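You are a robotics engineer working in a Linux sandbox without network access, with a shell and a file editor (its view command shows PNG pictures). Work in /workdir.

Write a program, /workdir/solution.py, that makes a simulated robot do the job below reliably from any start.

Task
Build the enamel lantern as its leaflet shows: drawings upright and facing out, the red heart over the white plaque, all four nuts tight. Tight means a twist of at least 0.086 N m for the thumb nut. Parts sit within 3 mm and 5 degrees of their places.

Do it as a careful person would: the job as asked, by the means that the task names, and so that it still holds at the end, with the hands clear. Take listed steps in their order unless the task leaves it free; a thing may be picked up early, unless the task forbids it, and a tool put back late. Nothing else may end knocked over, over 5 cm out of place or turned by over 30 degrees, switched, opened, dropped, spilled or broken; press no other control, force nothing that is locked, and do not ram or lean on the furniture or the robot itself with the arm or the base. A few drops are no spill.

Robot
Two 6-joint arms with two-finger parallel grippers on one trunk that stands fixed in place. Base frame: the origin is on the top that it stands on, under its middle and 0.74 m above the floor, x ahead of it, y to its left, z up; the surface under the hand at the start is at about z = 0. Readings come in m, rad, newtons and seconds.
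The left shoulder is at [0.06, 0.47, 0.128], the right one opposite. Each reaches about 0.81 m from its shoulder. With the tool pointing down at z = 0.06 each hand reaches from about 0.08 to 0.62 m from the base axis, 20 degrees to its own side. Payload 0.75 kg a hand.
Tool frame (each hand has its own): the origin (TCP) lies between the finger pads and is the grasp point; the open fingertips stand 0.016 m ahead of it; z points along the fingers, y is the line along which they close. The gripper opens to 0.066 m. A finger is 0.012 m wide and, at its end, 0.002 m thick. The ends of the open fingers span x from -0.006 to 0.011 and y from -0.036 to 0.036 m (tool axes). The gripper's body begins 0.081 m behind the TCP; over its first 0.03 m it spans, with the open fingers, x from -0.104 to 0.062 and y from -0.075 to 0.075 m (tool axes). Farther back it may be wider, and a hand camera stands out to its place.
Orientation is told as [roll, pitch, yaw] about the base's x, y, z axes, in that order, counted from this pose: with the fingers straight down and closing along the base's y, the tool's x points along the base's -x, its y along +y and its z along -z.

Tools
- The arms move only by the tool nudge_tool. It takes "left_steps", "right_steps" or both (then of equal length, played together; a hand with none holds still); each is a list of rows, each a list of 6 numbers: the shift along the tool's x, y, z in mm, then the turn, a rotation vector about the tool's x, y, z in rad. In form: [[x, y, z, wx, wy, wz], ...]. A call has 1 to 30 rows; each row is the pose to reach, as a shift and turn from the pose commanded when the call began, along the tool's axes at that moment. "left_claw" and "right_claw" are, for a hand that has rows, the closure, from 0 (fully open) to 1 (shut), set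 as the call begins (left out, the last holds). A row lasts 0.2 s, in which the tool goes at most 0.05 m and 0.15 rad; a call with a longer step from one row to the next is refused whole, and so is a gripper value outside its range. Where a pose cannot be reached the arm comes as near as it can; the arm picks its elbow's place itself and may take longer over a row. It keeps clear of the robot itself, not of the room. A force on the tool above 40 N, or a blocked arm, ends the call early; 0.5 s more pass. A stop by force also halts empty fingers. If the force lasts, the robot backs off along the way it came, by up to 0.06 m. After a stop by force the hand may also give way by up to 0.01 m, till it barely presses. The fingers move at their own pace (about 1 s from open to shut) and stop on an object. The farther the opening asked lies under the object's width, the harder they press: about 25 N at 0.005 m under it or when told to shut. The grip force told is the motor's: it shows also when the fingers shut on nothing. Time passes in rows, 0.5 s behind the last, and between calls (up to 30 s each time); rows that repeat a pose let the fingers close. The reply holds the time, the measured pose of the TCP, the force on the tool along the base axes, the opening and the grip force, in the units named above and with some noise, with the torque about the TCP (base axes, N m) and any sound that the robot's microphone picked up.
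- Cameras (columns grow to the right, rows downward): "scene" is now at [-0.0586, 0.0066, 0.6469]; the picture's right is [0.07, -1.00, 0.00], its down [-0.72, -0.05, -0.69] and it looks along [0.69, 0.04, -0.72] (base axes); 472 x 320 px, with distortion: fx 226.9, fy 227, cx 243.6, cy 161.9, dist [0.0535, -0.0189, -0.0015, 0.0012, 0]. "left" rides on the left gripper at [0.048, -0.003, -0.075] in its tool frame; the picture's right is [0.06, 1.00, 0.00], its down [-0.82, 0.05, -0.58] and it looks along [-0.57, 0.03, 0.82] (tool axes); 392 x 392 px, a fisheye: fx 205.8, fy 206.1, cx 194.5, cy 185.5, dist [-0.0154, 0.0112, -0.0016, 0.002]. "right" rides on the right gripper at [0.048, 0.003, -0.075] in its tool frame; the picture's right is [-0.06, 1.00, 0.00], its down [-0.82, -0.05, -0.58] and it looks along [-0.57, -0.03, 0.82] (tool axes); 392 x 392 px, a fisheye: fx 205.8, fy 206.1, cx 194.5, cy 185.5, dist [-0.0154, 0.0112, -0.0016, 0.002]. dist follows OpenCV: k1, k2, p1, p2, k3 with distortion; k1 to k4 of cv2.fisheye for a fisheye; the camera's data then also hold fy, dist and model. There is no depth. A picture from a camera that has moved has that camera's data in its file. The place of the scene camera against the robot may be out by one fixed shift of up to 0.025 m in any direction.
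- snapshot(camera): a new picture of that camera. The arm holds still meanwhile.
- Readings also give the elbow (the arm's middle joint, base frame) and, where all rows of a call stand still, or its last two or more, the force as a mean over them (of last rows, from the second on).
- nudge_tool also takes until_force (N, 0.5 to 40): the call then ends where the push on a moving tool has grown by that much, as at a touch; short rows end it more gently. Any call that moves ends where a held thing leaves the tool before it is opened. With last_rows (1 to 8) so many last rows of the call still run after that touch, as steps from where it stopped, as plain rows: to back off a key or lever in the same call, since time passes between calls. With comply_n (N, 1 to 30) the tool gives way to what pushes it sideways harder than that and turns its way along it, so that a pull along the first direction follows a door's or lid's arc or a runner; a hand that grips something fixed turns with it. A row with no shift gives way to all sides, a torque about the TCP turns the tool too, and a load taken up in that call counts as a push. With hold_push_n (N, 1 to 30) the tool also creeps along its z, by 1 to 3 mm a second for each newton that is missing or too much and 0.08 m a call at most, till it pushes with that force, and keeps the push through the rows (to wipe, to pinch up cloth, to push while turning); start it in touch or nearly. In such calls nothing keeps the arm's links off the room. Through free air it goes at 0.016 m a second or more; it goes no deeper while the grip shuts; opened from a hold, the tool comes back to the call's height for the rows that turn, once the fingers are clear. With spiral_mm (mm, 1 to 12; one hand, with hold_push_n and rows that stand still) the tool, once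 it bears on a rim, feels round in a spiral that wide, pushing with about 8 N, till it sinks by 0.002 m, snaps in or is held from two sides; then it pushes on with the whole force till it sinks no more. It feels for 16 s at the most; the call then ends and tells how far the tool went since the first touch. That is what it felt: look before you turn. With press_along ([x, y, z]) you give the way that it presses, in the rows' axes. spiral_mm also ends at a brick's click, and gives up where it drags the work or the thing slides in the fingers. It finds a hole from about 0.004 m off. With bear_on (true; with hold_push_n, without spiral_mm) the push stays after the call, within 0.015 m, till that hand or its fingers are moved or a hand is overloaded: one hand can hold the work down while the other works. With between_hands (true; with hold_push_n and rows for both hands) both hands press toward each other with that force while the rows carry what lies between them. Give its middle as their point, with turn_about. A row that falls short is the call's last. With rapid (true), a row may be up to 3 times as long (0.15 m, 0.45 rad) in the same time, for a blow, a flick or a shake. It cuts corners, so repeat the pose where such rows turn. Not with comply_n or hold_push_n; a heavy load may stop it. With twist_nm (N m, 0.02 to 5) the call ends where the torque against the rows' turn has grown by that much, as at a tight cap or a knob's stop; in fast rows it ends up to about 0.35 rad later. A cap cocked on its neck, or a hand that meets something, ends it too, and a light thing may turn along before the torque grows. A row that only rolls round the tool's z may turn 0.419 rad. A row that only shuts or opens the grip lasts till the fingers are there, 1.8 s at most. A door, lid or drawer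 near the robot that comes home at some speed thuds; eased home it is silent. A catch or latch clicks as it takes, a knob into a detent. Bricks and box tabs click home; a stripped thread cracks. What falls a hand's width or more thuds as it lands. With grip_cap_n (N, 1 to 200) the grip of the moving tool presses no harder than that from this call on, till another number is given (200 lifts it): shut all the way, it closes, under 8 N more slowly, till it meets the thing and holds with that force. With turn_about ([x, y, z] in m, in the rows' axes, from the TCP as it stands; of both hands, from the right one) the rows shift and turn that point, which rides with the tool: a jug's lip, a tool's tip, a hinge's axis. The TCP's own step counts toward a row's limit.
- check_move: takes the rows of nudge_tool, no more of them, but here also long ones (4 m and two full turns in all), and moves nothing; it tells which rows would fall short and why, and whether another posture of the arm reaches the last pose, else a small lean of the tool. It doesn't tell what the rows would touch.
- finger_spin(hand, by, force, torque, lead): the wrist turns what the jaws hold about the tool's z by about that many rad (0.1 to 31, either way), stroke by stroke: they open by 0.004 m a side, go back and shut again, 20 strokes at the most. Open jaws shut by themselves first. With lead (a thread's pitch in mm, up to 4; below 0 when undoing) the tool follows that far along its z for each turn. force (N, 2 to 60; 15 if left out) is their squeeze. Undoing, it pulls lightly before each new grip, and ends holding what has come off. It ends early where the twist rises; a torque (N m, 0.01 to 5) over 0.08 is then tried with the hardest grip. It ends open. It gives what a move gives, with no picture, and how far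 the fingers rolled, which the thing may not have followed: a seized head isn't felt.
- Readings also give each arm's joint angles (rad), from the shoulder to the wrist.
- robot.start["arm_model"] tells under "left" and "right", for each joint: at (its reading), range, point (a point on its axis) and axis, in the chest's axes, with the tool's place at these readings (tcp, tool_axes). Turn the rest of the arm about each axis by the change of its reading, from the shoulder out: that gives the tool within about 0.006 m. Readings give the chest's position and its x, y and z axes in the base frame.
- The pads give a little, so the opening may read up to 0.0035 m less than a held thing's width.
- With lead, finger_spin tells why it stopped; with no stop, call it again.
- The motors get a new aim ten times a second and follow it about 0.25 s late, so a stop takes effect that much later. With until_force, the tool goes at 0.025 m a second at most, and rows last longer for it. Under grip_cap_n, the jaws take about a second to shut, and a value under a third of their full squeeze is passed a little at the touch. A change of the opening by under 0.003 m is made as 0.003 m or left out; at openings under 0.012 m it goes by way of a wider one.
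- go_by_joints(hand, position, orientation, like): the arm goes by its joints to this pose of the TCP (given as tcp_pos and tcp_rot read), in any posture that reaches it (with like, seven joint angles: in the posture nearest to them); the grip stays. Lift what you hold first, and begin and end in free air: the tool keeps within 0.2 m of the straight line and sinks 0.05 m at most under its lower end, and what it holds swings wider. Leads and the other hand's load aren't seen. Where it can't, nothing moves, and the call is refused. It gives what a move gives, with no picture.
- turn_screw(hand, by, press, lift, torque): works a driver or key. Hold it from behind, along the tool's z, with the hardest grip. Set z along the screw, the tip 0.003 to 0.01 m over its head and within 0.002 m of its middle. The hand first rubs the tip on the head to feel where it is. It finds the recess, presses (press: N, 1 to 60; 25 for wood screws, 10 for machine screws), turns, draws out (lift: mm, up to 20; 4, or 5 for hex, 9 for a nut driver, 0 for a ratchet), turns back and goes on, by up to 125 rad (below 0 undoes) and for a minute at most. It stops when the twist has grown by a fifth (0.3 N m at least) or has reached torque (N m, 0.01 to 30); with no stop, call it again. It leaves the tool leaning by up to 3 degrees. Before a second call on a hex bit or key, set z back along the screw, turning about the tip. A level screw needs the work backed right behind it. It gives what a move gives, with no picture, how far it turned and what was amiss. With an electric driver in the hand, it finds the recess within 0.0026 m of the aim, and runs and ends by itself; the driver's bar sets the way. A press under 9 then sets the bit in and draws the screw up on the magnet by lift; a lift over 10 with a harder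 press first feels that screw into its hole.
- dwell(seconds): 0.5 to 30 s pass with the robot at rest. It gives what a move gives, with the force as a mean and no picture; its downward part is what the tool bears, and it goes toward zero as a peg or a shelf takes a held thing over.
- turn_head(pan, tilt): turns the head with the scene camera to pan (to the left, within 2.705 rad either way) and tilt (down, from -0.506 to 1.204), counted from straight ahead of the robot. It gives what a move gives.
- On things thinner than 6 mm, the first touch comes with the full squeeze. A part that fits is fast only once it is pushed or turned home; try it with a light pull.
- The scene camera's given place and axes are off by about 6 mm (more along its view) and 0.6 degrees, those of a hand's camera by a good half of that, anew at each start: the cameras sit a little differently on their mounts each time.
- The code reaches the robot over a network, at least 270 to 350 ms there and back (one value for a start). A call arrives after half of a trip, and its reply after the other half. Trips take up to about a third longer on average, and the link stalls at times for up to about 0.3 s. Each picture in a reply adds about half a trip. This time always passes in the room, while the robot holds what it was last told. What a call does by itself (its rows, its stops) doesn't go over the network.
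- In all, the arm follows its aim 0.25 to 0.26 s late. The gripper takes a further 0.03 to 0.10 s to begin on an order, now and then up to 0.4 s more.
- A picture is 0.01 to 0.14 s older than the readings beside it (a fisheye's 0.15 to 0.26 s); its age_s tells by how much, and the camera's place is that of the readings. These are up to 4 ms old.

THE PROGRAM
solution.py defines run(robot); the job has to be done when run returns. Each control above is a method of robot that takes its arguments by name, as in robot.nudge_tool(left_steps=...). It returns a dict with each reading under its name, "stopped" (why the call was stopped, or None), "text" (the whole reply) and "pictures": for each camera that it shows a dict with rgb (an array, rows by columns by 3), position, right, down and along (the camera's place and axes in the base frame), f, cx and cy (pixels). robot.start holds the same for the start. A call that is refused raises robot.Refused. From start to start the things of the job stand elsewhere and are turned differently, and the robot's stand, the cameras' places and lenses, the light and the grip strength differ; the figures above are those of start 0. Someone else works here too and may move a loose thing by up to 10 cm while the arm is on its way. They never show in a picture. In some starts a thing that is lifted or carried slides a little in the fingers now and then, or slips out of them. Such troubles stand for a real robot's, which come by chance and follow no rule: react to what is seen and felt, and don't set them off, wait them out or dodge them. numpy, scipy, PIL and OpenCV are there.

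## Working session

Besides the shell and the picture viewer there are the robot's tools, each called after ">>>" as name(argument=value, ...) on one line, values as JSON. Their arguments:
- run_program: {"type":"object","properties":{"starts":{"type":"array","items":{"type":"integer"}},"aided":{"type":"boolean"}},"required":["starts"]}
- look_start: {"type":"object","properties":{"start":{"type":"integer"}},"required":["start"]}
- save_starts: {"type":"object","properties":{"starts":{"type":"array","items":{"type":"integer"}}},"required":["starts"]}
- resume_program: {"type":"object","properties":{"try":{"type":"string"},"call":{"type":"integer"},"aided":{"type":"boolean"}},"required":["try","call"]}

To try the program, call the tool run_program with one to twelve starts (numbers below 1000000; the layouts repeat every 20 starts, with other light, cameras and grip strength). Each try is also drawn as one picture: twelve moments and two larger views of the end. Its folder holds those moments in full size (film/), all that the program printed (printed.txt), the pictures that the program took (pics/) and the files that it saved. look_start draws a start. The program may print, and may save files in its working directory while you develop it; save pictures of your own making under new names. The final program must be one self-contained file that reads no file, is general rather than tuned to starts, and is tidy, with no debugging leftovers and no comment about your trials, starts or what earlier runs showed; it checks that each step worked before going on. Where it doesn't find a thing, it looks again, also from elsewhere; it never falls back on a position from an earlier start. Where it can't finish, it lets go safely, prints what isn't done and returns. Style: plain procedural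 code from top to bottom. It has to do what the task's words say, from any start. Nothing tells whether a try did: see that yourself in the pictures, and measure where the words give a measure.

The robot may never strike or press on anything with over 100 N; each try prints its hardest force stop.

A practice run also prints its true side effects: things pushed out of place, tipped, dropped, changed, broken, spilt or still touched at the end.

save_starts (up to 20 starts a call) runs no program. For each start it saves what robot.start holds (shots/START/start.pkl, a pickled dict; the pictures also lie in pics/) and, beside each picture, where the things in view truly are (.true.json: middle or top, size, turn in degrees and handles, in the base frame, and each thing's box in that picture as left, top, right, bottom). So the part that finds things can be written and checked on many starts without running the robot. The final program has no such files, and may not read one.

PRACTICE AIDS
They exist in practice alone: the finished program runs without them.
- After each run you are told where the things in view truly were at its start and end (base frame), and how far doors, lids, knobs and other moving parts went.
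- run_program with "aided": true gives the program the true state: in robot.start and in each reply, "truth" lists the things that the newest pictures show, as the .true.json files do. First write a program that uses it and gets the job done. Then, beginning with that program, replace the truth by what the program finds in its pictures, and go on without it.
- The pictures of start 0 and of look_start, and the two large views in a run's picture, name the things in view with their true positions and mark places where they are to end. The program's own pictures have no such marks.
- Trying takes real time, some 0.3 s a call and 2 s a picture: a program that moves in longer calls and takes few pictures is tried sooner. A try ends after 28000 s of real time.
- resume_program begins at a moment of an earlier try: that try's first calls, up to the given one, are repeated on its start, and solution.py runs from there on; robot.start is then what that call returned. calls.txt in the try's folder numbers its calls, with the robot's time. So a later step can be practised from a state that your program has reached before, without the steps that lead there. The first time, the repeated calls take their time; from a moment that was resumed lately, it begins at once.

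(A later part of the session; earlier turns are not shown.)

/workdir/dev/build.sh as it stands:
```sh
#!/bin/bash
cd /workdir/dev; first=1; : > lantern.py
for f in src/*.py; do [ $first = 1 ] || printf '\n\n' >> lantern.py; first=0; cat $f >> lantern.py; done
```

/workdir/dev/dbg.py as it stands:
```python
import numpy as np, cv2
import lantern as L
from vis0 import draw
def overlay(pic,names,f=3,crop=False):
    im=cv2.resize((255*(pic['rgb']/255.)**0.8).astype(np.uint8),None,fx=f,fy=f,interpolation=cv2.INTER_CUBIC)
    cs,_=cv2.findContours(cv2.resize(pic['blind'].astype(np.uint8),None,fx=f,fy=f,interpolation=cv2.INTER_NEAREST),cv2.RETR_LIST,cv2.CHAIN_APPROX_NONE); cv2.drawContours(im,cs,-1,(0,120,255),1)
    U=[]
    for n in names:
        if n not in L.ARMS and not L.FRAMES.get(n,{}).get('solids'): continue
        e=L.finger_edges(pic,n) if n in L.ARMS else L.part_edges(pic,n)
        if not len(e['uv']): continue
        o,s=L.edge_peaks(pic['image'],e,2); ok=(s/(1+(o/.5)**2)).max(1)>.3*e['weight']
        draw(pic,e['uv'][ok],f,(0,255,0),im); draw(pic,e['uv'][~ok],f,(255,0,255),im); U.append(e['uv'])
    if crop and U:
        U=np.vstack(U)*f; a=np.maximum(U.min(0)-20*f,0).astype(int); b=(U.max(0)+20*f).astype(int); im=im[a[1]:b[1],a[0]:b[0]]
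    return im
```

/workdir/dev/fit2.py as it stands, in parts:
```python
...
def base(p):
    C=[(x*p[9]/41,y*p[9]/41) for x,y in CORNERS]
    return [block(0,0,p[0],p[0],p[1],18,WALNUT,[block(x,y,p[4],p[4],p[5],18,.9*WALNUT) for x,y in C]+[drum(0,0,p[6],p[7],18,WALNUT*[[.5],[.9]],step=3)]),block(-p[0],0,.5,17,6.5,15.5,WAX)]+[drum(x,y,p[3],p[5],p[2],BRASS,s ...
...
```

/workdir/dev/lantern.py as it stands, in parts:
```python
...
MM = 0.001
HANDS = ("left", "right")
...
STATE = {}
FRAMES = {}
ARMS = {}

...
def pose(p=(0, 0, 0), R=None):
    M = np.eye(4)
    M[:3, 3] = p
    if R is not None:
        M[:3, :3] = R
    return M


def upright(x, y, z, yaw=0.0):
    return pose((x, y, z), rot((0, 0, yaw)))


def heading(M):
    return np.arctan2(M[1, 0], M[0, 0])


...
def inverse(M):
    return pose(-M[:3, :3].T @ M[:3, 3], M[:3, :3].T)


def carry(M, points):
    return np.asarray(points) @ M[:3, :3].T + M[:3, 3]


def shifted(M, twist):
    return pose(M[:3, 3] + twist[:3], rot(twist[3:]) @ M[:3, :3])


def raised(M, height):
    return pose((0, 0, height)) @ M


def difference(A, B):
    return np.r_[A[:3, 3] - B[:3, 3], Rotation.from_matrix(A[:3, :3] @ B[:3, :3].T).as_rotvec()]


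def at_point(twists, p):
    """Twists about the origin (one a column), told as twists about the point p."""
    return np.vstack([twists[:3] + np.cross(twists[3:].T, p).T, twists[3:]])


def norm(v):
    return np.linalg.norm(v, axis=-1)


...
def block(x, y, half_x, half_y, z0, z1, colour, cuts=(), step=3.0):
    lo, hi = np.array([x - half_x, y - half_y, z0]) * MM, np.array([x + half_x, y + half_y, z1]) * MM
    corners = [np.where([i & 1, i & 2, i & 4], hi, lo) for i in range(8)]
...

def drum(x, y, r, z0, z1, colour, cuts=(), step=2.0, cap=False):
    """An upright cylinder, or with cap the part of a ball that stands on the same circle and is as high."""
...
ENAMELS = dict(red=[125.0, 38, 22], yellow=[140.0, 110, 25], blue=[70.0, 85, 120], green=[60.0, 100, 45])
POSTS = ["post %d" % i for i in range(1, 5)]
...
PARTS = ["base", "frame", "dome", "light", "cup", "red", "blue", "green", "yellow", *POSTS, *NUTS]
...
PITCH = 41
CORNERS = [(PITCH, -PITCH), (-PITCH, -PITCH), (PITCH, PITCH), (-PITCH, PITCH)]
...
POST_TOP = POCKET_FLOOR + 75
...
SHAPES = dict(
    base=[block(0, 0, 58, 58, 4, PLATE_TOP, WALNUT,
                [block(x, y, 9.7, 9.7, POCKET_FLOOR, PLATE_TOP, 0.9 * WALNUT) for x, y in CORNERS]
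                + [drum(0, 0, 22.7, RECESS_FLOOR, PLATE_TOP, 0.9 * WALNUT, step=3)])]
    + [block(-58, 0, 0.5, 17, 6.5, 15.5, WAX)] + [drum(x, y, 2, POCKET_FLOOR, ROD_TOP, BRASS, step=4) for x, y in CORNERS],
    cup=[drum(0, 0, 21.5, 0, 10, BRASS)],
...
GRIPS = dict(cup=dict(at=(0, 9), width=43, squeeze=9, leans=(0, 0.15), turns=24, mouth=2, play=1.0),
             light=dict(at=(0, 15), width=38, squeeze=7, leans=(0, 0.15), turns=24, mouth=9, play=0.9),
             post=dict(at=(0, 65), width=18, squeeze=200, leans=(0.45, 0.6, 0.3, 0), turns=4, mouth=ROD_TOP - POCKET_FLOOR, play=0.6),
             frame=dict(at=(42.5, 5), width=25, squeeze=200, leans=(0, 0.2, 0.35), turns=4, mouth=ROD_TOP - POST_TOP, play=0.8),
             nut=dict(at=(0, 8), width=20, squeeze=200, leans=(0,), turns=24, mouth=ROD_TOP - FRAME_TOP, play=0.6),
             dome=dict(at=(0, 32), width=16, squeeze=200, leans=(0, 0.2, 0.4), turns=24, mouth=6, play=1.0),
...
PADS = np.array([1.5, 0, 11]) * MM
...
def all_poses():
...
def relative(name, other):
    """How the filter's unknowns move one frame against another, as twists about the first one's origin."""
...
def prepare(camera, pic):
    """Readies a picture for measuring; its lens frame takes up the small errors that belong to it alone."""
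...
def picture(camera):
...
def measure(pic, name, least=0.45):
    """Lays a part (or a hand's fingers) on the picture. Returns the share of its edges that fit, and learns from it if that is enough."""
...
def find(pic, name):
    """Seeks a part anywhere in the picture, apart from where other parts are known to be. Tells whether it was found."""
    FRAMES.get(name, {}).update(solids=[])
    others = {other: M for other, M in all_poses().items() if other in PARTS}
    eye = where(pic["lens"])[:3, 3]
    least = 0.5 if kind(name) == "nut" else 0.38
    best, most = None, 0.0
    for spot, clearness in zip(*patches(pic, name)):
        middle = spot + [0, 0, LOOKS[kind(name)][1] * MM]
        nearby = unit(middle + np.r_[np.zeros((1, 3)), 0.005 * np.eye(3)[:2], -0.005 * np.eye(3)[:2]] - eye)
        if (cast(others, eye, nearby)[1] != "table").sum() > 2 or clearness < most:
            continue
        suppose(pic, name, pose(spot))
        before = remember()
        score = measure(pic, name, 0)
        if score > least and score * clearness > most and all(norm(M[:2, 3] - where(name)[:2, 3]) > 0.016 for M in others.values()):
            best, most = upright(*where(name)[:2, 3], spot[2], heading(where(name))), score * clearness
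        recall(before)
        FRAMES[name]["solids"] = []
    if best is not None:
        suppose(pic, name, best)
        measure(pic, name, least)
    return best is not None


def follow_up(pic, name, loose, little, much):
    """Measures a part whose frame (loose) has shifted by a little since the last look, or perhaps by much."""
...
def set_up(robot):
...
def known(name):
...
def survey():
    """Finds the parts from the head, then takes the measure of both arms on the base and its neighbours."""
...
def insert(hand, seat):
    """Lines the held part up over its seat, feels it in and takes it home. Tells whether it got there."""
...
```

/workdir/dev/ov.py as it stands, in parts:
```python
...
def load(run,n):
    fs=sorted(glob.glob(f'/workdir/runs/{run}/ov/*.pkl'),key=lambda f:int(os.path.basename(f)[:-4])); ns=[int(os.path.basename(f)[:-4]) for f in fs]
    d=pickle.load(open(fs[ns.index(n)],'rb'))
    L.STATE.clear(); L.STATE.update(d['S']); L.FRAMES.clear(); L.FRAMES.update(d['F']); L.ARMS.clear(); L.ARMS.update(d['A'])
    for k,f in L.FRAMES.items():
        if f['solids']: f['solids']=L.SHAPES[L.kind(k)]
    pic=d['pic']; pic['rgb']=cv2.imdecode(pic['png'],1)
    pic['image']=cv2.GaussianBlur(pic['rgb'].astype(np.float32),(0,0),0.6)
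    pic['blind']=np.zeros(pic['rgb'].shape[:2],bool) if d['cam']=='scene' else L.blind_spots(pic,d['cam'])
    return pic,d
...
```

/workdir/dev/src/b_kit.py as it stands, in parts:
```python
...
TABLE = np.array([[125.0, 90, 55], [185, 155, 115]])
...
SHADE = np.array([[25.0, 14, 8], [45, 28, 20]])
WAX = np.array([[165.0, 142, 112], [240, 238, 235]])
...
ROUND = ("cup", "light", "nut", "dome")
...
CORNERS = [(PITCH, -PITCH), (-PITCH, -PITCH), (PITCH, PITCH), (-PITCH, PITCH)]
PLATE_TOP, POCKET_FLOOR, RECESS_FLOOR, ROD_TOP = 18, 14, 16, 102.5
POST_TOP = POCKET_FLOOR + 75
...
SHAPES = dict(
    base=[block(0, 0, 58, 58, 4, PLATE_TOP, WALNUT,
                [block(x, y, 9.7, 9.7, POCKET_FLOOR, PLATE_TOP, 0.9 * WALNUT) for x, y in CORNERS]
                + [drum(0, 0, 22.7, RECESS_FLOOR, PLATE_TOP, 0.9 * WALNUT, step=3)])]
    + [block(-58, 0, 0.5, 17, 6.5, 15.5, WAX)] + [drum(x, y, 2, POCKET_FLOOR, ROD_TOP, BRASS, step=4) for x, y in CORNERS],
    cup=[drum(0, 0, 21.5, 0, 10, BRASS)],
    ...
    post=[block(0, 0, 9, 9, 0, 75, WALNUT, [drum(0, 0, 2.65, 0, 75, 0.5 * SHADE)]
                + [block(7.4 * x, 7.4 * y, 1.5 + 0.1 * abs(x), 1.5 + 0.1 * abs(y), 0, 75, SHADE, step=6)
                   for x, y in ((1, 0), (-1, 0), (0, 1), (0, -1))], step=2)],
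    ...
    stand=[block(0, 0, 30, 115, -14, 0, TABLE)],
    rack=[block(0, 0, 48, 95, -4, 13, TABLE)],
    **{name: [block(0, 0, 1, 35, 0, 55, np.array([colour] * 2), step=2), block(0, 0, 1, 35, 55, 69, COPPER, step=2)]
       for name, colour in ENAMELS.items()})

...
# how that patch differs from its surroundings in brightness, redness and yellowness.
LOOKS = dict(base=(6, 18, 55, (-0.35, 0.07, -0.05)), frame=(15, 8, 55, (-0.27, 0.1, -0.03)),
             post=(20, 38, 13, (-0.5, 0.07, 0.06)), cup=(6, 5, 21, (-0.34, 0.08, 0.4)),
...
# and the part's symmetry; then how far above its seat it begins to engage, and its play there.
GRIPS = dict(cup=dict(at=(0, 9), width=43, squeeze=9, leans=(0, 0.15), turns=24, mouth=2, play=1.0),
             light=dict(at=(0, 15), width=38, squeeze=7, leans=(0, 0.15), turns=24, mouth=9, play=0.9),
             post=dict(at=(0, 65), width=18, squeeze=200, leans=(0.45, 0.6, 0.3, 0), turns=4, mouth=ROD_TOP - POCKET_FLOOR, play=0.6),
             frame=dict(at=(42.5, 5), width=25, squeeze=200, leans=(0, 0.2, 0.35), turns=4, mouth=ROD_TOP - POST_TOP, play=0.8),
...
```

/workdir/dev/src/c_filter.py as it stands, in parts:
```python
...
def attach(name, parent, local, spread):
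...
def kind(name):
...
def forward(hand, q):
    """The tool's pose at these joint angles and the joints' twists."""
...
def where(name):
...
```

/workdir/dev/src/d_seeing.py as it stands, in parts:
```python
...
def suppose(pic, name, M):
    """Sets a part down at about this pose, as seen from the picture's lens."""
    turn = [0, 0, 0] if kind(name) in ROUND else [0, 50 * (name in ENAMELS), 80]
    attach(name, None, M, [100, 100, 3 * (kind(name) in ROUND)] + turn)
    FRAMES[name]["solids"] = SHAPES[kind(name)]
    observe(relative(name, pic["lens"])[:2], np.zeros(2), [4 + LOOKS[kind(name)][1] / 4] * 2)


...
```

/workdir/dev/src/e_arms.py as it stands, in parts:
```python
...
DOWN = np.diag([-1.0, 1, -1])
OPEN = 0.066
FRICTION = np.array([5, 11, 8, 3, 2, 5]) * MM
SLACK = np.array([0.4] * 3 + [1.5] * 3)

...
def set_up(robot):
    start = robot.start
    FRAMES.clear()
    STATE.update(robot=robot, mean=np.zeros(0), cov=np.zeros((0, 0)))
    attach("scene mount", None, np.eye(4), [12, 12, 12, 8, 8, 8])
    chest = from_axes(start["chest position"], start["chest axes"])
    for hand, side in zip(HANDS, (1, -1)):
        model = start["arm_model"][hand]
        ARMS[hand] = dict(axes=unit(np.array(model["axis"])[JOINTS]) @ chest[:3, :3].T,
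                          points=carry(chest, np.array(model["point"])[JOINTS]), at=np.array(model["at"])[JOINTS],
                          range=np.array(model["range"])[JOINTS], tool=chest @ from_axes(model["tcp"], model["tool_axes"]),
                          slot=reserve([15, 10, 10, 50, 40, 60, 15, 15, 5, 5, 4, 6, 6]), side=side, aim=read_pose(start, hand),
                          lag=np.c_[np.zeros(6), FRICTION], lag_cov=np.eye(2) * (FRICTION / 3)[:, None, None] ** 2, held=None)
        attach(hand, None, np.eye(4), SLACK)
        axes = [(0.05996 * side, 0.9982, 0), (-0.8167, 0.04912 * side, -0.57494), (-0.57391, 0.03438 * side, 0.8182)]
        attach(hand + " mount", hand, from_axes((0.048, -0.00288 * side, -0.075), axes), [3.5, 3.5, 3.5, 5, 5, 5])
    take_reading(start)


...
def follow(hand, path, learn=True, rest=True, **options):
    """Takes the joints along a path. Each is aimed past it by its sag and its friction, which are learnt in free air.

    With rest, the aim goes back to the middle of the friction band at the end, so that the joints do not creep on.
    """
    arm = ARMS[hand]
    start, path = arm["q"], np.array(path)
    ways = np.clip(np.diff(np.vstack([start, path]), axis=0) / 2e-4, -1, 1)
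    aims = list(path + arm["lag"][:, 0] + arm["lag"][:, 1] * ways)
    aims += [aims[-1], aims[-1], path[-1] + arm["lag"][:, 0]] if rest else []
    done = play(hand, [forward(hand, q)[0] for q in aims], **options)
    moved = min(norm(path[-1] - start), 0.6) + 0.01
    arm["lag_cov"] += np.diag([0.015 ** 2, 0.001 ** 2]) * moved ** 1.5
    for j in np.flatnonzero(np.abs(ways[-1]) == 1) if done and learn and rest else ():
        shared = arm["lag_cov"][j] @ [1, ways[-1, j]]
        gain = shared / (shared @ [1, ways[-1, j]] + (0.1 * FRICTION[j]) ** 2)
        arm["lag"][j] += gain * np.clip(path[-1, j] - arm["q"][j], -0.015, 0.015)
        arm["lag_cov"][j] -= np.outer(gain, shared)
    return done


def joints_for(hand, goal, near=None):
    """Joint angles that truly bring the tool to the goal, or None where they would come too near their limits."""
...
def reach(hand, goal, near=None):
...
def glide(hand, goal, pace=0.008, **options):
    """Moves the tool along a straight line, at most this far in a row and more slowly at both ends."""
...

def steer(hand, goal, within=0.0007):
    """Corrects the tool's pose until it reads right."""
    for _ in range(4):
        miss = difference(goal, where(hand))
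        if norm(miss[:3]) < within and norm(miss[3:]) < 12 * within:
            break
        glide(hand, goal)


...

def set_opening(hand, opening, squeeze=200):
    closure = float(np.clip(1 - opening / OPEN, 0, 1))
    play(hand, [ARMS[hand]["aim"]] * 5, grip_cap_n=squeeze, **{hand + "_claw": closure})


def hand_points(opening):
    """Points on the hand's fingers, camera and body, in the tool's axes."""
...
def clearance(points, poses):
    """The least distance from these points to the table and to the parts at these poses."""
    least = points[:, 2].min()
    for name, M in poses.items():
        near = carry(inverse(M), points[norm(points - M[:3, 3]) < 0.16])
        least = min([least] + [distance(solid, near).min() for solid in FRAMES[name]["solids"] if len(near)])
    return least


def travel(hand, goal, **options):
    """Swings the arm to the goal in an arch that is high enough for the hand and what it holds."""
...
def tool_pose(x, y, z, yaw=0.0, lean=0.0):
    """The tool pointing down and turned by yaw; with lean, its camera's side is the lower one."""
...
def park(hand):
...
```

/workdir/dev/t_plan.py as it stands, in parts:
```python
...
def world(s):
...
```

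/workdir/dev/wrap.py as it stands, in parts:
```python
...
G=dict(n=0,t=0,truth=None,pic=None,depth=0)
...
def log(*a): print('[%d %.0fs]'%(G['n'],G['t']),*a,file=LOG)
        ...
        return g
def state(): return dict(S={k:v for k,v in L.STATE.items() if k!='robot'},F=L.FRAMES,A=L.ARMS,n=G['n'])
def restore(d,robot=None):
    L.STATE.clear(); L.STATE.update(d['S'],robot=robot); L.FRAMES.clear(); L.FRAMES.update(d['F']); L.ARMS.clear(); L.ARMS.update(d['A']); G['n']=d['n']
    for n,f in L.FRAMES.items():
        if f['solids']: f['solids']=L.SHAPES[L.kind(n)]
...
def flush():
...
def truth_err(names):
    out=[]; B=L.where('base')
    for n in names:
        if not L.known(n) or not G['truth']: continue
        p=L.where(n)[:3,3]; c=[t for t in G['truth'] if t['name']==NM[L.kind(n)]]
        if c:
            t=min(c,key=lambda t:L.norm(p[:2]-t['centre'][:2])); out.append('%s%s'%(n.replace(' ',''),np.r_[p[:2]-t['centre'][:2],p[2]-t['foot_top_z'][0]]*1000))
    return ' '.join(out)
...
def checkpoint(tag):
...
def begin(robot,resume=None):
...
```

```bash
cd /workdir; python - <<'E'
def sub(p,*pairs):
    s=open(p).read()
    for a,b in pairs:
        assert a in s,(p,a)
        s=s.replace(a,b)
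    open(p,'w').write(s)
sub('dev/src/b_kit.py',
("PLATE_TOP, POCKET_FLOOR, RECESS_FLOOR, ROD_TOP = 18, 14, 16, 102.5","PLATE_TOP, POCKET_FLOOR, RECESS_FLOOR, ROD_TOP = 20, 14, 16.5, 104"),
("block(0, 0, 58, 58, 4, PLATE_TOP","block(0, 0, 58, 58, 6, PLATE_TOP"),
("block(x, y, 9.7, 9.7,","block(x, y, 9.9, 9.9,"),("drum(0, 0, 22.7,","drum(0, 0, 23,"),
("block(-58, 0, 0.5, 17, 6.5, 15.5, WAX)","block(-58, 0, 0.5, 17, 8.5, 17.5, WAX)"),
("block(7.4 * x, 7.4 * y, 1.5 + 0.1 * abs(x), 1.5 + 0.1 * abs(y)","block(7.4 * x, 7.4 * y, 1.3 + 0.3 * abs(x), 1.3 + 0.3 * abs(y)"),
("base=(6, 18, 55","base=(5.5, 20, 55"),("mouth=2, play=1.0","mouth=3.5, play=1.0"),
("mouth=ROD_TOP - POCKET_FLOOR, play=0.6","mouth=ROD_TOP - POCKET_FLOOR, play=0.9"),
("    rack=[block(0, 0, 48, 95, -4, 13, TABLE)],\n","    rack=[block(0, 0, 48, 95, -4, 13, TABLE)],\n    trunk=[drum(0, 0, 35, 0, 150, SHADE), drum(0, 0, 35, 150, 300, SHADE)],\n"))
sub('dev/src/d_seeing.py',("[100, 100, 3 * (kind(name) in ROUND)]","[100, 100, 3 if kind(name) in ROUND else 0.5]"))
s=open('dev/src/e_arms.py').read()
a=s.index("def steer("); b=s.index("def set_opening(")
s=s[:a]+'''def settle(hand, goal):
    """Backs every joint off, which lifts the tool, and eases it in at the goal: joints that stick cannot make small steps."""
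    q = reach(hand, goal, ARMS[hand]["q"])
    follow(hand, [q + BACK_OFF * share for share in (0.7, 1, 0.8, 0.6, 0.45, 0.3, 0.2, 0.12, 0.06, 0.02, 0)])


def dip_way(hand, name):
    """How a held part moves, for each metre down, and how far the shoulder turns for that."""
    way = at_point(forward(hand, ARMS[hand]["q"])[1], where(name)[:3, 3])[:, 1]
    return -way / way[2], -1 / way[2]


def dip(hand, name, depth):
    """Lowers a held part by the shoulder alone, so that the other joints stay stuck where they are."""
    turn = np.eye(6)[1] * dip_way(hand, name)[1] * depth
    follow(hand, [ARMS[hand]["q"] + turn * t for t in np.linspace(0, 1, int(abs(depth) / 0.002) + 2)[1:]], learn=False)


'''+s[b:]
open('dev/src/e_arms.py','w').write(s)
sub('dev/src/e_arms.py',
("FRICTION = np.array([5, 11, 8, 3, 2, 5]) * MM\n","FRICTION = np.array([5, 10, 5, 2, 1.5, 3]) * MM\nBACK_OFF = np.array([12, -16, -16, 16, 20, 16]) * MM\n"),
("(0.1 * FRICTION[j]) ** 2","0.0025 ** 2"),("-0.015, 0.015)","-0.025, 0.025)"),
("""    arm["lag_cov"] += np.diag([0.015 ** 2, 0.001 ** 2]) * moved ** 1.5""","""    arm["lag_cov"] += np.diag([0.015 ** 2, 0.001 ** 2]) * moved ** 1.5"""),
("""    attach("scene mount",""","""    attach("trunk", None, np.eye(4), np.zeros(6))
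    attach("scene mount","""),
("near = carry(inverse(M), points[norm(points - M[:3, 3]) < 0.16])","near = carry(inverse(M), points[norm(points[:, :2] - M[:2, 3]) < 0.13])"))
E
bash dev/build.sh; cat > tmp/t.py <<'E'
import sys; sys.path.insert(0,'/workdir/dev')
from t_plan import *
world(9)
for h,g in (('left',tool_pose(.2,0,.19,-.9,.45)),('right',tool_pose(.33,-.05,.13,.9,0)),('right',tool_pose(.2,-.05,.15,1.5,0.4)),('left',tool_pose(.2,0,.05,-.2,0))):
    q=reach(h,g); M,J=forward(h,q); J=at_point(J,M[:3,3]-[0,0,.05]); print(h,q); print((J[:3]*BACK_OFF*1000).round(1), J@BACK_OFF*1000)
E
python tmp/t.py
```

```text
left [ 1.36  0.19  1.52 -0.23  1.03  0.54]
[[-5.6 -0.   0.9 -3.4 -0.5 -0.3]
 [-1.7  0.2 -4.3 -0.6  4.7 -0.2]
 [ 0.   7.8  6.  -0.6 -1.5  0. ]] [ -8.95  -1.95  11.72 -19.73  17.71   9.09]
right [1.   0.52 1.15 0.   1.47 0.1 ]
[[-5.   0.4  2.4 -3.3 -2.7  0. ]
 [ 3.2  0.6  3.8  2.1 -4.2 -0. ]
 [ 0.   8.   4.8  0.   0.   0. ]] [-8.26  5.58 12.77 18.7   6.9  -5.55]
right [ 1.2   0.07  1.8   0.15  0.89 -0.38]
[[-5.   0.2  1.9 -3.  -2.1 -0.3]
 [ 1.7  0.4  4.8  1.3 -4.2  0. ]
 [ 0.   7.1  5.8  0.4 -1.4 -0. ]] [-8.36  3.99 11.75 17.72 16.79 -4.63]
left [1.28 0.55 1.37 0.   1.22 1.08]
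[[-5.6  0.6  1.6 -3.6 -1.4  0. ]
 [-1.7 -2.  -5.4 -1.1  4.8  0. ]
 [ 0.   7.8  4.5  0.   0.  -0. ]] [ -8.48  -5.32  12.36 -15.79  11.     9.43]
```

```bash
cd /workdir; sed -i 's/BACK_OFF = np.array(\[12, -16, -16, 16, 20, 16\])/BACK_OFF = np.array([12, -16, -16, -16, 20, 16])/' dev/src/e_arms.py
cat > dev/src/g_handling.py <<'E'
# ---------------------------------------------------------------- taking and fitting a part

STILL = [0.05, 0.05, 0, 0, 0, 0.5]
MOVED = [4, 4, 0, 0, 0, 50]
CREEP = [0.1, 0.02, 0.1, 1, 3, 1]
SLIP = [2, 0.2, 2, 15, 80, 15]


def grip_on(name, turn, lean):
    """The tool's pose in the part's frame."""
    y, z = GRIPS[kind(name)]["at"]
    return upright(0, 0, 0, turn) @ tool_pose(0, y * MM, z * MM, 0, lean) @ pose(-PADS)


def jaws_for(name):
    return min((GRIPS[kind(name)]["width"] + 16) * MM, OPEN)


def effort(hand, name, tool, height):
    """What it costs to have the tool at this pose and to come down to it from that height: infinite if it cannot be."""
    top = joints_for(hand, raised(tool, height))
    if top is None or joints_for(hand, tool, top) is None:
        return np.inf
    poses = {other: M for other, M in all_poses().items() if other != name}
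    room = min(clearance(carry(raised(tool, h), hand_points(jaws_for(name))), poses) for h in (0, 0.015, 0.03))
    return np.inf if room < 0.0015 else 0.15 * abs(top[5]) + 0.3 * abs(top[3]) + max(0.7 - top[2], 0) + 150 * max(0.008 - room, 0)


def approach_height(name, seat):
    return max(GRIPS[kind(name)]["mouth"] + 20, ROD_TOP + 12 - seat[2, 3] / MM) * MM


def plan(name, seat, hands=HANDS):
    """The best hand and grip for taking a part to its seat, and the seat turned to suit them; or None."""
    rules, best, least = GRIPS[kind(name)], None, np.inf
    turns = np.array([-0.5, 0.5]) * np.pi if name in ENAMELS else np.arange(rules["turns"]) * 2 * np.pi / rules["turns"]
    turns = turns - (np.pi / 2 if name in ENAMELS else 0) * 0
    for hand in hands:
        for rank, lean in enumerate(rules["leans"]):
            take = np.array([effort(hand, name, where(name) @ grip_on(name, turn, lean), 0.045) for turn in turns])
            if np.isinf(take.min()) or least < 0.5 * rank:
                continue
            give = np.array([effort(hand, name, where("base") @ seat @ grip_on(name, turn, lean), approach_height(name, seat)) for turn in turns])
            a, b = [(take + give).argmin()] * 2 if name in ENAMELS else (take.argmin(), give.argmin())
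            if take[a] + give[b] + 0.5 * rank < least:
                least = take[a] + give[b] + 0.5 * rank
                best = hand, grip_on(name, turns[a], lean), seat @ upright(0, 0, 0, turns[b] - turns[a])
    return best


def pick(name, hand, grip):
    """Looks at the part on the way down, grips it and lifts it. Tells whether the hand has it."""
    rules, arm = GRIPS[kind(name)], ARMS[hand]
    park(HANDS[hand == "left"])
    travel(hand, raised(where(name) @ grip, 0.045), **{hand + "_claw": 0.0})
    if follow_up(picture(hand), name, name, STILL, MOVED) < 0.45:
        return False
    glide(hand, raised(where(name) @ grip, 0.02), **{hand + "_claw": 1 - jaws_for(name) / OPEN})
    if follow_up(picture(hand), name, name, STILL, MOVED) < 0.45:
        return False
    glide(hand, where(name) @ grip, pace=0.005)
    for _ in range(3):
        if norm(difference(where(name) @ grip, where(hand))[:3]) > 0.0016:
            settle(hand, where(name) @ grip)
    before = where(name)
    set_opening(hand, 0, rules["squeeze"])
    if abs(arm["opening"] / MM - rules["width"] + 1.5) > 3.5:
        set_opening(hand, jaws_for(name))
        glide(hand, raised(where(hand), 0.045))
        return False
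    attach(hand + " grip", hand, pose(PADS), [0.7, 0.2, 0.7, 8, 15, 8])
    held = inverse(where(hand)) @ before
    attach(name, hand + " grip", pose(-PADS) @ shifted(held, difference(inverse(grip), held) * [0, 1, 0, 1, 0, 1]), np.zeros(6))
    arm["held"] = name
    glide(hand, raised(where(hand), 0.045), pace=0.006)
    return follow_up(picture(hand), name, hand + " grip", CREEP, SLIP) > 0.4


def bring(hand, goal):
    """The tool's pose that has the held part at the goal."""
    return goal @ inverse(where(ARMS[hand]["held"])) @ where(hand)


def seat_of(name):
    """Where a part belongs. A panel's seat follows the two posts whose grooves take it."""
    M = where("base") @ SEATS[name]
    if name not in ENAMELS:
        return M
    shifts = []
    for end in carry(M, [(0, -0.034, 0.069), (0, 0.034, 0.069)]):
        post = min(POSTS, key=lambda post: norm(where(post)[:2, 3] - end[:2]))
        shifts.append((carry(where(post) @ inverse(seat_of(post)), end) - end) @ M[:3, :3])
    return M @ upright(*np.mean(shifts, 0)[:2], 0, (shifts[0][0] - shifts[1][0]) / 0.068)


def off_seat(name):
    return difference(where(name), seat_of(name))


def sight(hand, slip=CREEP):
    """Measures the lantern so far and the held part in a new picture of the hand."""
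    pic, name = picture(hand), ARMS[hand]["held"]
    follow_up(pic, "base", "base", STILL, MOVED)
    for other in ("frame", *POSTS):
        if FRAMES[other]["parent"] == "base":
            measure(pic, other, 0.55)
    return follow_up(pic, name, hand + " grip", CREEP, slip) if name else 1.0


def line_up(hand, height):
    """Holds the part at this height, looking and correcting until a dip would take it into its seat."""
    name = ARMS[hand]["held"]
    rules = GRIPS[kind(name)]
    for tries in range(7):
        slant = dip_way(hand, name)[0] * [1, 1, 0, 0, 0, 0] * (height - rules["mouth"] * MM)
        goal = shifted(raised(seat_of(name), height), -slant)
        miss = difference(goal, where(name))
        log("line_up", name, miss * 1000, "sd", np.sqrt(np.diag(relative(name, "base") @ STATE["cov"] @ relative(name, "base").T)) * 1000)
        aside = norm(miss[:2]) + abs(miss[5]) * SHAPES[kind(name)][0]["half"][1] * (kind(name) not in ROUND)
        if tries and aside < (0.5 + 0.08 * tries) * rules["play"] * MM and abs(miss[2]) < 0.002 and norm(miss[3:5]) < 0.02:
            return
        settle(hand, bring(hand, goal))
        sight(hand)


def let_go(hand, parent, local, spread):
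    """Opens the fingers on a part that now rests on its parent, and lifts the hand off it."""
    name = ARMS[hand]["held"]
    set_opening(hand, min(jaws_for(name), ARMS[hand]["opening"] + 0.012))
    attach(name, parent, local, spread)
    ARMS[hand]["held"] = None
    glide(hand, raised(where(hand), 0.025), pace=0.006)


def enter(hand):
    """Lines the held part up over its seat and dips it, again and again if need be. Tells whether it went in."""
    name = ARMS[hand]["held"]
    mouth, high = GRIPS[kind(name)]["mouth"] * MM, approach_height(name, SEATS[name])
    travel(hand, bring(hand, raised(seat_of(name), high)))
    sight(hand, SLIP)
    for _ in range(6):
        glide(hand, bring(hand, raised(seat_of(name), mouth + 0.014)), pace=0.015)
        sight(hand, CREEP if name == "cup" else SLIP)
        line_up(hand, mouth + 0.0035)
        depth = min(mouth + 0.002, 0.007)
        dip(hand, name, off_seat(name)[2] - mouth + depth)
        log("dipped", (off_seat(name)[2] - mouth) * 1000)
        sight(hand, CREEP if name == "cup" else SLIP)
        log("seen", (off_seat(name)[2] - mouth) * 1000, off_seat(name) * 1000)
        if off_seat(name)[2] < mouth - min(depth / 2, mouth - 0.0012):
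            return True
    return False


def insert(hand):
    """Takes the held part home. Tells whether it got there."""
    name = ARMS[hand]["held"]
    if not enter(hand):
        return False
    while off_seat(name)[2] > 0.011:
        aim = max(off_seat(name)[2] - 0.025, 0.008)
        glide(hand, bring(hand, raised(seat_of(name), aim)), pace=0.005)
        log("down", off_seat(name) * 1000)
        if off_seat(name)[2] > aim + 0.004:
            return False
    glide(hand, bring(hand, raised(seat_of(name), -0.002)), pace=0.002, learn=False)
    log("home", off_seat(name) * 1000)
    let_go(hand, "base", SEATS[name], [0.5, 0.5, 0.1, 3, 3, 30 * (kind(name) == "post")])
    pic = picture(hand)
    follow_up(pic, "base", "base", STILL, MOVED)
    follow_up(pic, name, name, np.zeros(6), [1, 1, 3, 30, 30, 30])
    log("placed", off_seat(name) * 1000)
    glide(hand, raised(where(hand), max(0.14 - where(hand)[2, 3], 0.005)), pace=0.02, rest=False)
    return True
E
sed -i '/turns = turns - (np.pi/d' dev/src/g_handling.py
sed -i 's/^ARMS = {}$/ARMS = {}\nSEATS = {}/' dev/src/a_geometry.py
python - <<'E'
s=open('/workdir/dev/wrap.py').read()
s=s.replace("F=L.FRAMES,A=L.ARMS,n=G['n'])","F=L.FRAMES,A=L.ARMS,E=L.SEATS,n=G['n'])").replace("G['n']=d['n']","G['n']=d['n']; L.SEATS.update(d.get('E',{}))")
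s=s.replace("""out.append('%s%s'%(n.replace(' ',''),np.r_[p[:2]-t['centre'][:2],p[2]-t['foot_top_z'][0]]*1000))""","""out.append('%s%s'%(n.replace(' ',''),np.r_[p[:2]-t['centre'][:2],p[2]-t['foot_top_z'][0]]*1000)+(str((t['centre'],t['foot_top_z'],t['yaw'],t['tilt'])) if len(names)<3 else ''))""")
open('/workdir/dev/wrap.py','w').write(s)
s=open('/workdir/dev/ov.py').read()
s=s.replace("    for k,f in L.FRAMES.items():","    L.SEATS.update(d.get('E',{}))\n    for k,f in L.FRAMES.items():")
open('/workdir/dev/ov.py','w').write(s)
E
bash dev/build.sh
cat > solution.py <<'E'
import sys; sys.path.insert(0,'/workdir/dev')
from wrap import *
from lantern import *
RESUME=None
def run(robot):
    r=begin(robot,RESUME); t0=time.process_time()
    try:
        if not known('base'): L.survey(); checkpoint('survey'); log(truth_err(L.PARTS))
        seats=[('cup',pose((0,0,RECESS_FLOOR*MM))),('light',pose((0,0,(RECESS_FLOOR+1)*MM)))]
        seats+=[(n,pose((x*MM,y*MM,POCKET_FLOOR*MM))) for n,(x,y) in zip(sorted(POSTS,key=lambda n:-where(n)[1,3]),CORNERS)]
        seats+=[(n,upright(0,0,PLATE_TOP*MM,a*np.pi/2)@pose((-PITCH*MM,0,0))) for n,a in (('yellow',1),('red',0),('blue',-1),('green',2))]
        seats+=[('frame',pose((0,0,POST_TOP*MM)))]
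        for n,seat in seats:
            if FRAMES[n]['parent']=='base': continue
            checkpoint(n); p=L.plan(n,seat); log('plan',n,p and (p[0],difference(where(n)@p[1],pose(R=DOWN))*1000))
            if not p or not L.pick(n,p[0],p[1]): log('PICK FAILED'); break
            SEATS[n]=p[2]
            if not L.insert(p[0]): log('INSERT FAILED'); break
            log(truth_err(['base',n]))
        log('cpu',time.process_time()-t0)
    except Exception: log(traceback.format_exc())
    flush()
E
```

```text
(no output)
```

>>> run_program(starts=[9], aided=true)

```text
start 9: the program ran to its end; ended at 71 s after 30 calls; force stops 0; side effects: none; picture: runs/014_start9/film.png
truly, at the start (base frame, m): lantern base middle [0.18, 0.01, 0.057], turned -90.0 degrees; candle cup middle [0.218, 0.141, 0.011], turned -151.0 degrees; tea light middle [0.205, 0.215, 0.015], turned 90.0 degrees; grooved post middle [0.29, 0.125, 0.058], turned -90.0 degrees; grooved post middle [0.29, 0.185, 0.058], turned -90.0 degrees; grooved post middle [0.29, 0.245, 0.058], turned -90.0 degrees; grooved post middle [0.29, 0.305, 0.058], turned -90.0 degrees; red heart panel middle [0.299, -0.23, 0.045], turned -90.0 degrees; yellow star panel middle [0.233, -0.13, 0.045], turned -90.0 degrees; green leaf panel middle [0.233, -0.23, 0.045], turned -90.0 degrees; blue flower panel middle [0.299, -0.13, 0.045], turned -90.0 degrees; top frame middle [0.13, -0.175, 0.019], turned -90.0 degrees; copper dome middle [0.304, 0.395, 0.018], turned 147.0 degrees; thumb nut middle [0.115, 0.125, 0.014], turned 90.0 degrees; thumb nut middle [0.115, 0.185, 0.014], turned 90.0 degrees; thumb nut middle [0.115, 0.245, 0.014], turned 90.0 degrees
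truly, at the end (base frame, m): lantern base middle [0.18, 0.01, 0.057], turned -90.0 degrees; candle cup middle [0.218, 0.141, 0.011], turned -151.0 degrees; tea light middle [0.205, 0.215, 0.015], turned 90.0 degrees; grooved post middle [0.29, 0.125, 0.058], turned -90.0 degrees; grooved post middle [0.29, 0.185, 0.058], turned -90.0 degrees; grooved post middle [0.29, 0.245, 0.058], turned -90.0 degrees; grooved post middle [0.29, 0.305, 0.058], turned -90.0 degrees; red heart panel middle [0.299, -0.23, 0.045], turned -90.0 degrees; yellow star panel middle [0.233, -0.13, 0.045], turned -90.0 degrees; green leaf panel middle [0.233, -0.23, 0.045], turned -90.0 degrees; blue flower panel middle [0.299, -0.13, 0.045], turned -90.0 degrees; top frame middle [0.13, -0.175, 0.019], turned -90.0 degrees; copper dome middle [0.304, 0.395, 0.018], turned 147.0 degrees; thumb nut middle [0.115, 0.125, 0.014], turned 90.0 degrees; thumb nut middle [0.115, 0.185, 0.014], turned 90.0 degrees; thumb nut middle [0.115, 0.245, 0.014], turned 90.0 degrees
```

```bash
cd /workdir; grep -E "line_up|seen|home|placed|CHECK|FAIL|!!|rror|^\[[0-9 s]*\] base|plan|cpu" runs/014_start9/log.txt | cut -c1-170
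```

```text
[30 71s] CHECKPOINT survey
[30 71s] base[ 0.2 -0.8 -0.2] frame[-0.6 -2.6  0.1] dome[-0.4 -2.9  2.8] light[ 1.9  0.2 -0.2] cup[ 0.7 -0.3 -0.2] red[ 1.7 -4.4 -0. ] blue[-3.7 -2.3 -0. ] green[-1.3 -3.
[30 71s] CHECKPOINT cup
[30 71s] plan cup None
[30 71s] PICK FAILED
[30 71s] cpu 7.224489986
```

```bash
cd /workdir; sed -i 's/cup=dict(at=(0, 9)/cup=dict(at=(0, 10.5)/' dev/src/b_kit.py; bash dev/build.sh; sed -i "s#^RESUME=.*#RESUME='014_start9/ck_survey.pkl'#" solution.py; python dev/t_plan.py "[9]"
```

```text
9 [0.18 0.01] 12s cu:l0.0/-15/-90 li:l0.0/-60/-90 po:l0.5/0/-90 po:l0.5/0/-90 po:l0.5/-90/-90 po:r0.5/90/90 ye:l0.4/-90/0 re:r0.4/90/90 bl:r0.4/90/-0 gr:r0.4/-90/90 fr:r0.0/90/90 nu:l0.0/-75/-75 nu:l0.0/-75/-75 nu:l0.0/-75/-75 do:l0.0/-15/-75
```

>>> resume_program(try="runs/014_start9", call=30, aided=true)

```text
start 9: the program ran to its end; ended at 132 s after 27 calls; force stops 0; side effects: none; picture: runs/015_start9/film.png
truly, at the start (base frame, m): lantern base middle [0.18, 0.01, 0.057], turned -90.0 degrees; candle cup middle [0.218, 0.141, 0.011], turned -151.0 degrees; tea light middle [0.205, 0.215, 0.015], turned 90.0 degrees; grooved post middle [0.29, 0.125, 0.058], turned -90.0 degrees; grooved post middle [0.29, 0.185, 0.058], turned -90.0 degrees; grooved post middle [0.29, 0.245, 0.058], turned -90.0 degrees; grooved post middle [0.29, 0.305, 0.058], turned -90.0 degrees; red heart panel middle [0.299, -0.23, 0.045], turned -90.0 degrees; yellow star panel middle [0.233, -0.13, 0.045], turned -90.0 degrees; green leaf panel middle [0.233, -0.23, 0.045], turned -90.0 degrees; blue flower panel middle [0.299, -0.13, 0.045], turned -90.0 degrees; top frame middle [0.13, -0.175, 0.019], turned -90.0 degrees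; copper dome middle [0.304, 0.395, 0.018], turned 147.0 degrees; thumb nut middle [0.115, 0.125, 0.014], turned 90.0 degrees; thumb nut middle [0.115, 0.185, 0.014], turned 90.0 degrees; thumb nut middle [0.115, 0.245, 0.014], turned 90.0 degrees
truly, at the end (base frame, m): lantern base middle [0.18, 0.01, 0.057], turned -90.0 degrees; candle cup middle [0.18, 0.009, 0.027], turned 130.0 degrees; tea light middle [0.21, 0.13, 0.015], turned 93.0 degrees; grooved post middle [0.29, 0.125, 0.058], turned -90.0 degrees; grooved post middle [0.29, 0.185, 0.058], turned -90.0 degrees; grooved post middle [0.29, 0.245, 0.058], turned -90.0 degrees; grooved post middle [0.29, 0.305, 0.058], turned -90.0 degrees; red heart panel middle [0.298, -0.23, 0.045], turned -90.0 degrees; yellow star panel middle [0.232, -0.13, 0.045], turned -90.0 degrees; green leaf panel middle [0.232, -0.23, 0.045], turned -90.0 degrees; blue flower panel middle [0.298, -0.13, 0.045], turned -90.0 degrees; top frame middle [0.13, -0.175, 0.019], turned -90.0 degrees; copper dome middle [0.304, 0.395, 0.018], turned 147.0 degrees; thumb nut middle [0.115, 0.125, 0.014], turned 90.0 degrees; thumb nut middle [0.115, 0.185, 0.014], turned 90.0 degrees; thumb nut middle [0.115, 0.245, 0.014], turned 90.0 degrees
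```

```bash
cd /workdir; cat > dev/lg.sh <<'E'
#!/bin/bash
R=${1:-$(ls /workdir/runs | tail -1)}; echo $R
grep -E "${2:-line_up|seen|home|placed|CHECK|FAIL|!!|rror|^\[[0-9 s]*\] base|plan|cpu}" /workdir/runs/$R/log.txt | sed -E 's/ +/ /g; s/\[ /[/g' | cut -c1-${3:-150}
E
bash dev/lg.sh
```

```text
015_start9
[30 0s] CHECKPOINT cup
[30 0s] plan cup ('left', array([220.1, 140.3, 27.3, 0. , 0. , -261.8]))
[44 103s] line_up cup [-0.8 -0.5 -11.4 0.7 1.1 -1.1] sd [0.2 0.3 0.5 33.4 13.4 17.2]
[46 108s] line_up cup [-0.7 0.1 1.8 3.6 1.3 0.8] sd [0.2 0.3 0.5 33.5 13.4 17.2]
[48 112s] line_up cup [-0.3 0.3 -0.2 0.8 -1.4 -6.2] sd [0.2 0.3 0.5 33.6 13.5 17.2]
[50 115s] seen -2.916323901086524 [-0.2 0.5 0.6 13.2 6.3 6.6]
[51 118s] home [0.1 -0.8 0.4 -2.8 1.9 -2.4]
[54 123s] placed [-0.2 -0.4 -1.8 4.7 -3.3 0. ]
[55 126s] base[1.3 -2.1 -0.2]([0.18, 0.01, 0.057], [0.006, 0.109], -90.0, 0) cup[1.1 -1.5 -1.5]([0.18, 0.009, 0.027], [0.022, 0.032], 130.0, 0)
[55 126s] CHECKPOINT light
[55 126s] plan light ('left', array([209.1, 212.3, 31.8, 0. , 0. , -1047.2]))
[57 132s] PICK FAILED
[57 132s] cpu 5.128272488
```

```bash
cd /workdir; cat > dev/src/f_survey.py <<'E'
# ---------------------------------------------------------------- finding the kit

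def known(name):
    return bool(FRAMES.get(name, {}).get("solids"))


def loose_parts():
    return [name for name in PARTS[1:] if not FRAMES.get(name, {}).get("parent")]


def look_round(wanted):
    """Finds all loose parts anew from the head. What is wanted and not seen from there, the hands look for."""
    for hand in HANDS:
        park(hand)
    pic = picture("scene")
    for name in loose_parts():
        FRAMES.get(name, {}).update(solids=[])
    if not known("base") or follow_up(pic, "base", "base", STILL, MOVED) < 0.45:
        find(pic, "base")
    for name in loose_parts():
        find(pic, name)
    for x, y in ((0.2, 0.12), (0.35, 0.15), (0.3, 0.33), (0.15, 0.25)):
        for hand in HANDS:
            if all(known(name) for name in wanted):
                return
            travel(hand, tool_pose(x, y * ARMS[hand]["side"], 0.2, -0.8 * ARMS[hand]["side"], -0.2))
            pic = picture(hand)
            for name in wanted:
                known(name) or find(pic, name)
            park(hand)


def survey():
    """Finds the parts, then takes the measure of both arms on the base and its neighbours."""
    for hand in HANDS:
        measure(prepare(hand, STATE["robot"].start["pictures"][hand]), hand)
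    for hand in HANDS:
        park(hand)
        for opening in (0.02, OPEN):
            set_opening(hand, opening)
            measure(picture(hand), hand)
    look_round(PARTS)
    for hand in HANDS:
        x, y, _ = where("base")[:3, 3]
        side = ARMS[hand]["side"]
        for dx, dy, z, yaw, lean in ((0, 0.06, 0.2, -0.9, 0.2), (0.02, 0.14, 0.16, 0.0, 0.0), (0, 0.06, 0.15, -1.57, 0.4)):
            travel(hand, tool_pose(x + dx, y + side * dy, z, side * yaw, lean))
            pic = picture(hand)
            for name in ("base", "frame", *POSTS):
                measure(pic, name, 0.55)
        park(hand)
    turn = heading(where("base"))
    for rack, parts in (("stand", POSTS), ("rack", ENAMELS)):
        attach(rack, None, upright(*np.mean([where(name)[:3, 3] for name in parts], 0), turn), np.zeros(6))
E
cat > dev/src/z_run.py <<'E'
# ---------------------------------------------------------------- the job

def steps():
    """The leaflet's steps: which parts may serve, and their seat on the base."""
    return [(["cup"], pose((0, 0, RECESS_FLOOR * MM))), (["light"], pose((0, 0, (RECESS_FLOOR + 1) * MM))),
            *[(POSTS, pose((x * MM, y * MM, POCKET_FLOOR * MM))) for x, y in CORNERS],
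            *[([name], upright(0, 0, PLATE_TOP * MM, side * np.pi / 2) @ pose((-PITCH * MM, 0, 0)))
              for name, side in (("yellow", 1), ("red", 0), ("blue", -1), ("green", 2))],
            (["frame"], pose((0, 0, POST_TOP * MM)))]


def fit(names, seat):
    """Fits one of these parts to the seat, beginning anew where something goes wrong."""
    for attempt in range(4):
        free = [name for name in names if name in loose_parts()]
        if attempt or not any(map(known, free)):
            look_round(free)
        name = max(filter(known, free), key=lambda name: where(name)[1, 3])
        hand, grip, SEATS[name] = plan(name, seat)
        log("plan", name, hand, difference(where(name) @ grip, pose(R=DOWN)) * 1000)
        if not pick(name, hand, grip):
            if ARMS[hand]["held"]:
                break
            continue
        if insert(hand):
            return name
        break
    raise RuntimeError("could not fit the " + kind(names[0]))


def run(robot):
    set_up(robot)
    survey()
    for names, seat in steps():
        fit(names, seat)
E
python - <<'E'
s=open('/workdir/dev/src/d_seeing.py').read()
s=s.replace("""if other in PARTS}""","""if other in PARTS and FRAMES[other]["parent"] != name}""")
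open('/workdir/dev/src/d_seeing.py','w').write(s)
E
bash dev/build.sh
cat > solution.py <<'E'
import sys; sys.path.insert(0,'/workdir/dev')
from wrap import *
from lantern import *
RESUME='015_start9/ck_light.pkl'
def run(robot):
    r=begin(robot,RESUME); t0=time.process_time()
    try:
        if not known('base'): L.survey(); log(truth_err(L.PARTS))
        done=sum(f['parent']=='base' for f in FRAMES.values())
        for i,(names,seat) in list(enumerate(steps()))[done:]:
            checkpoint('%s%d'%(kind(names[0]),i)); n=L.fit(names,seat); log(truth_err(['base',n]))
        checkpoint('end'); log('cpu',time.process_time()-t0)
    except Exception: log(traceback.format_exc())
    flush()
E
head -3 runs/015_start9/calls.txt; tail -2 runs/015_start9/calls.txt
```

```text
1 2.4 s nudge_tool
2 2.7 s snapshot
3 5.4 s nudge_tool
56 131.7 s nudge_tool
57 132.1 s snapshot
```

>>> resume_program(try="runs/015_start9", call=55, aided=true)

```text
start 9: the program ran to its end; ended at 570 s after 185 calls; force stops 0; side effects: lantern yellow is still touched; picture: runs/016_start9/film.png
truly, at the start (base frame, m): lantern base middle [0.18, 0.01, 0.057], turned -90.0 degrees; candle cup middle [0.218, 0.141, 0.011], turned -151.0 degrees; tea light middle [0.205, 0.215, 0.015], turned 90.0 degrees; grooved post middle [0.29, 0.125, 0.058], turned -90.0 degrees; grooved post middle [0.29, 0.185, 0.058], turned -90.0 degrees; grooved post middle [0.29, 0.245, 0.058], turned -90.0 degrees; grooved post middle [0.29, 0.305, 0.058], turned -90.0 degrees; red heart panel middle [0.299, -0.23, 0.045], turned -90.0 degrees; yellow star panel middle [0.233, -0.13, 0.045], turned -90.0 degrees; green leaf panel middle [0.233, -0.23, 0.045], turned -90.0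 degrees; blue flower panel middle [0.299, -0.13, 0.045], turned -90.0 degrees; top frame middle [0.13, -0.175, 0.019], turned -90.0 degrees; copper dome middle [0.304, 0.395, 0.018], turned 147.0 degrees; thumb nut middle [0.115, 0.125, 0.014], turned 90.0 degrees; thumb nut middle [0.115, 0.185, 0.014], turned 90.0 degrees; thumb nut middle [0.115, 0.245, 0.014], turned 90.0 degrees
truly, at the end (base frame, m): lantern base middle [0.18, 0.011, 0.057], turned -90.0 degrees; candle cup middle [0.18, 0.01, 0.027], turned 134.0 degrees; tea light middle [0.18, 0.01, 0.032], turned -73.0 degrees; grooved post middle [0.139, 0.051, 0.057], turned -90.0 degrees; grooved post middle [0.221, 0.052, 0.057], turned -90.0 degrees; grooved post middle [0.139, -0.03, 0.057], turned -89.0 degrees; grooved post middle [0.221, -0.03, 0.057], turned 180.0 degrees; red heart panel middle [0.298, -0.23, 0.045], turned -90.0 degrees; yellow star panel middle [0.234, -0.131, 0.083], turned -90.0 degrees; green leaf panel middle [0.232, -0.23, 0.045], turned -90.0 degrees; blue flower panel middle [0.298, -0.13, 0.045], turned -90.0 degrees; top frame middle [0.13, -0.175, 0.019], turned -90.0 degrees; thumb nut middle [0.115, 0.125, 0.014], turned 90.0 degrees; thumb nut middle [0.115, 0.185, 0.014], turned 90.0 degrees; thumb nut middle [0.115, 0.245, 0.014], turned 90.0 degrees; thumb nut middle [0.141, 0.285, 0.014], turned -164.0 degrees
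```

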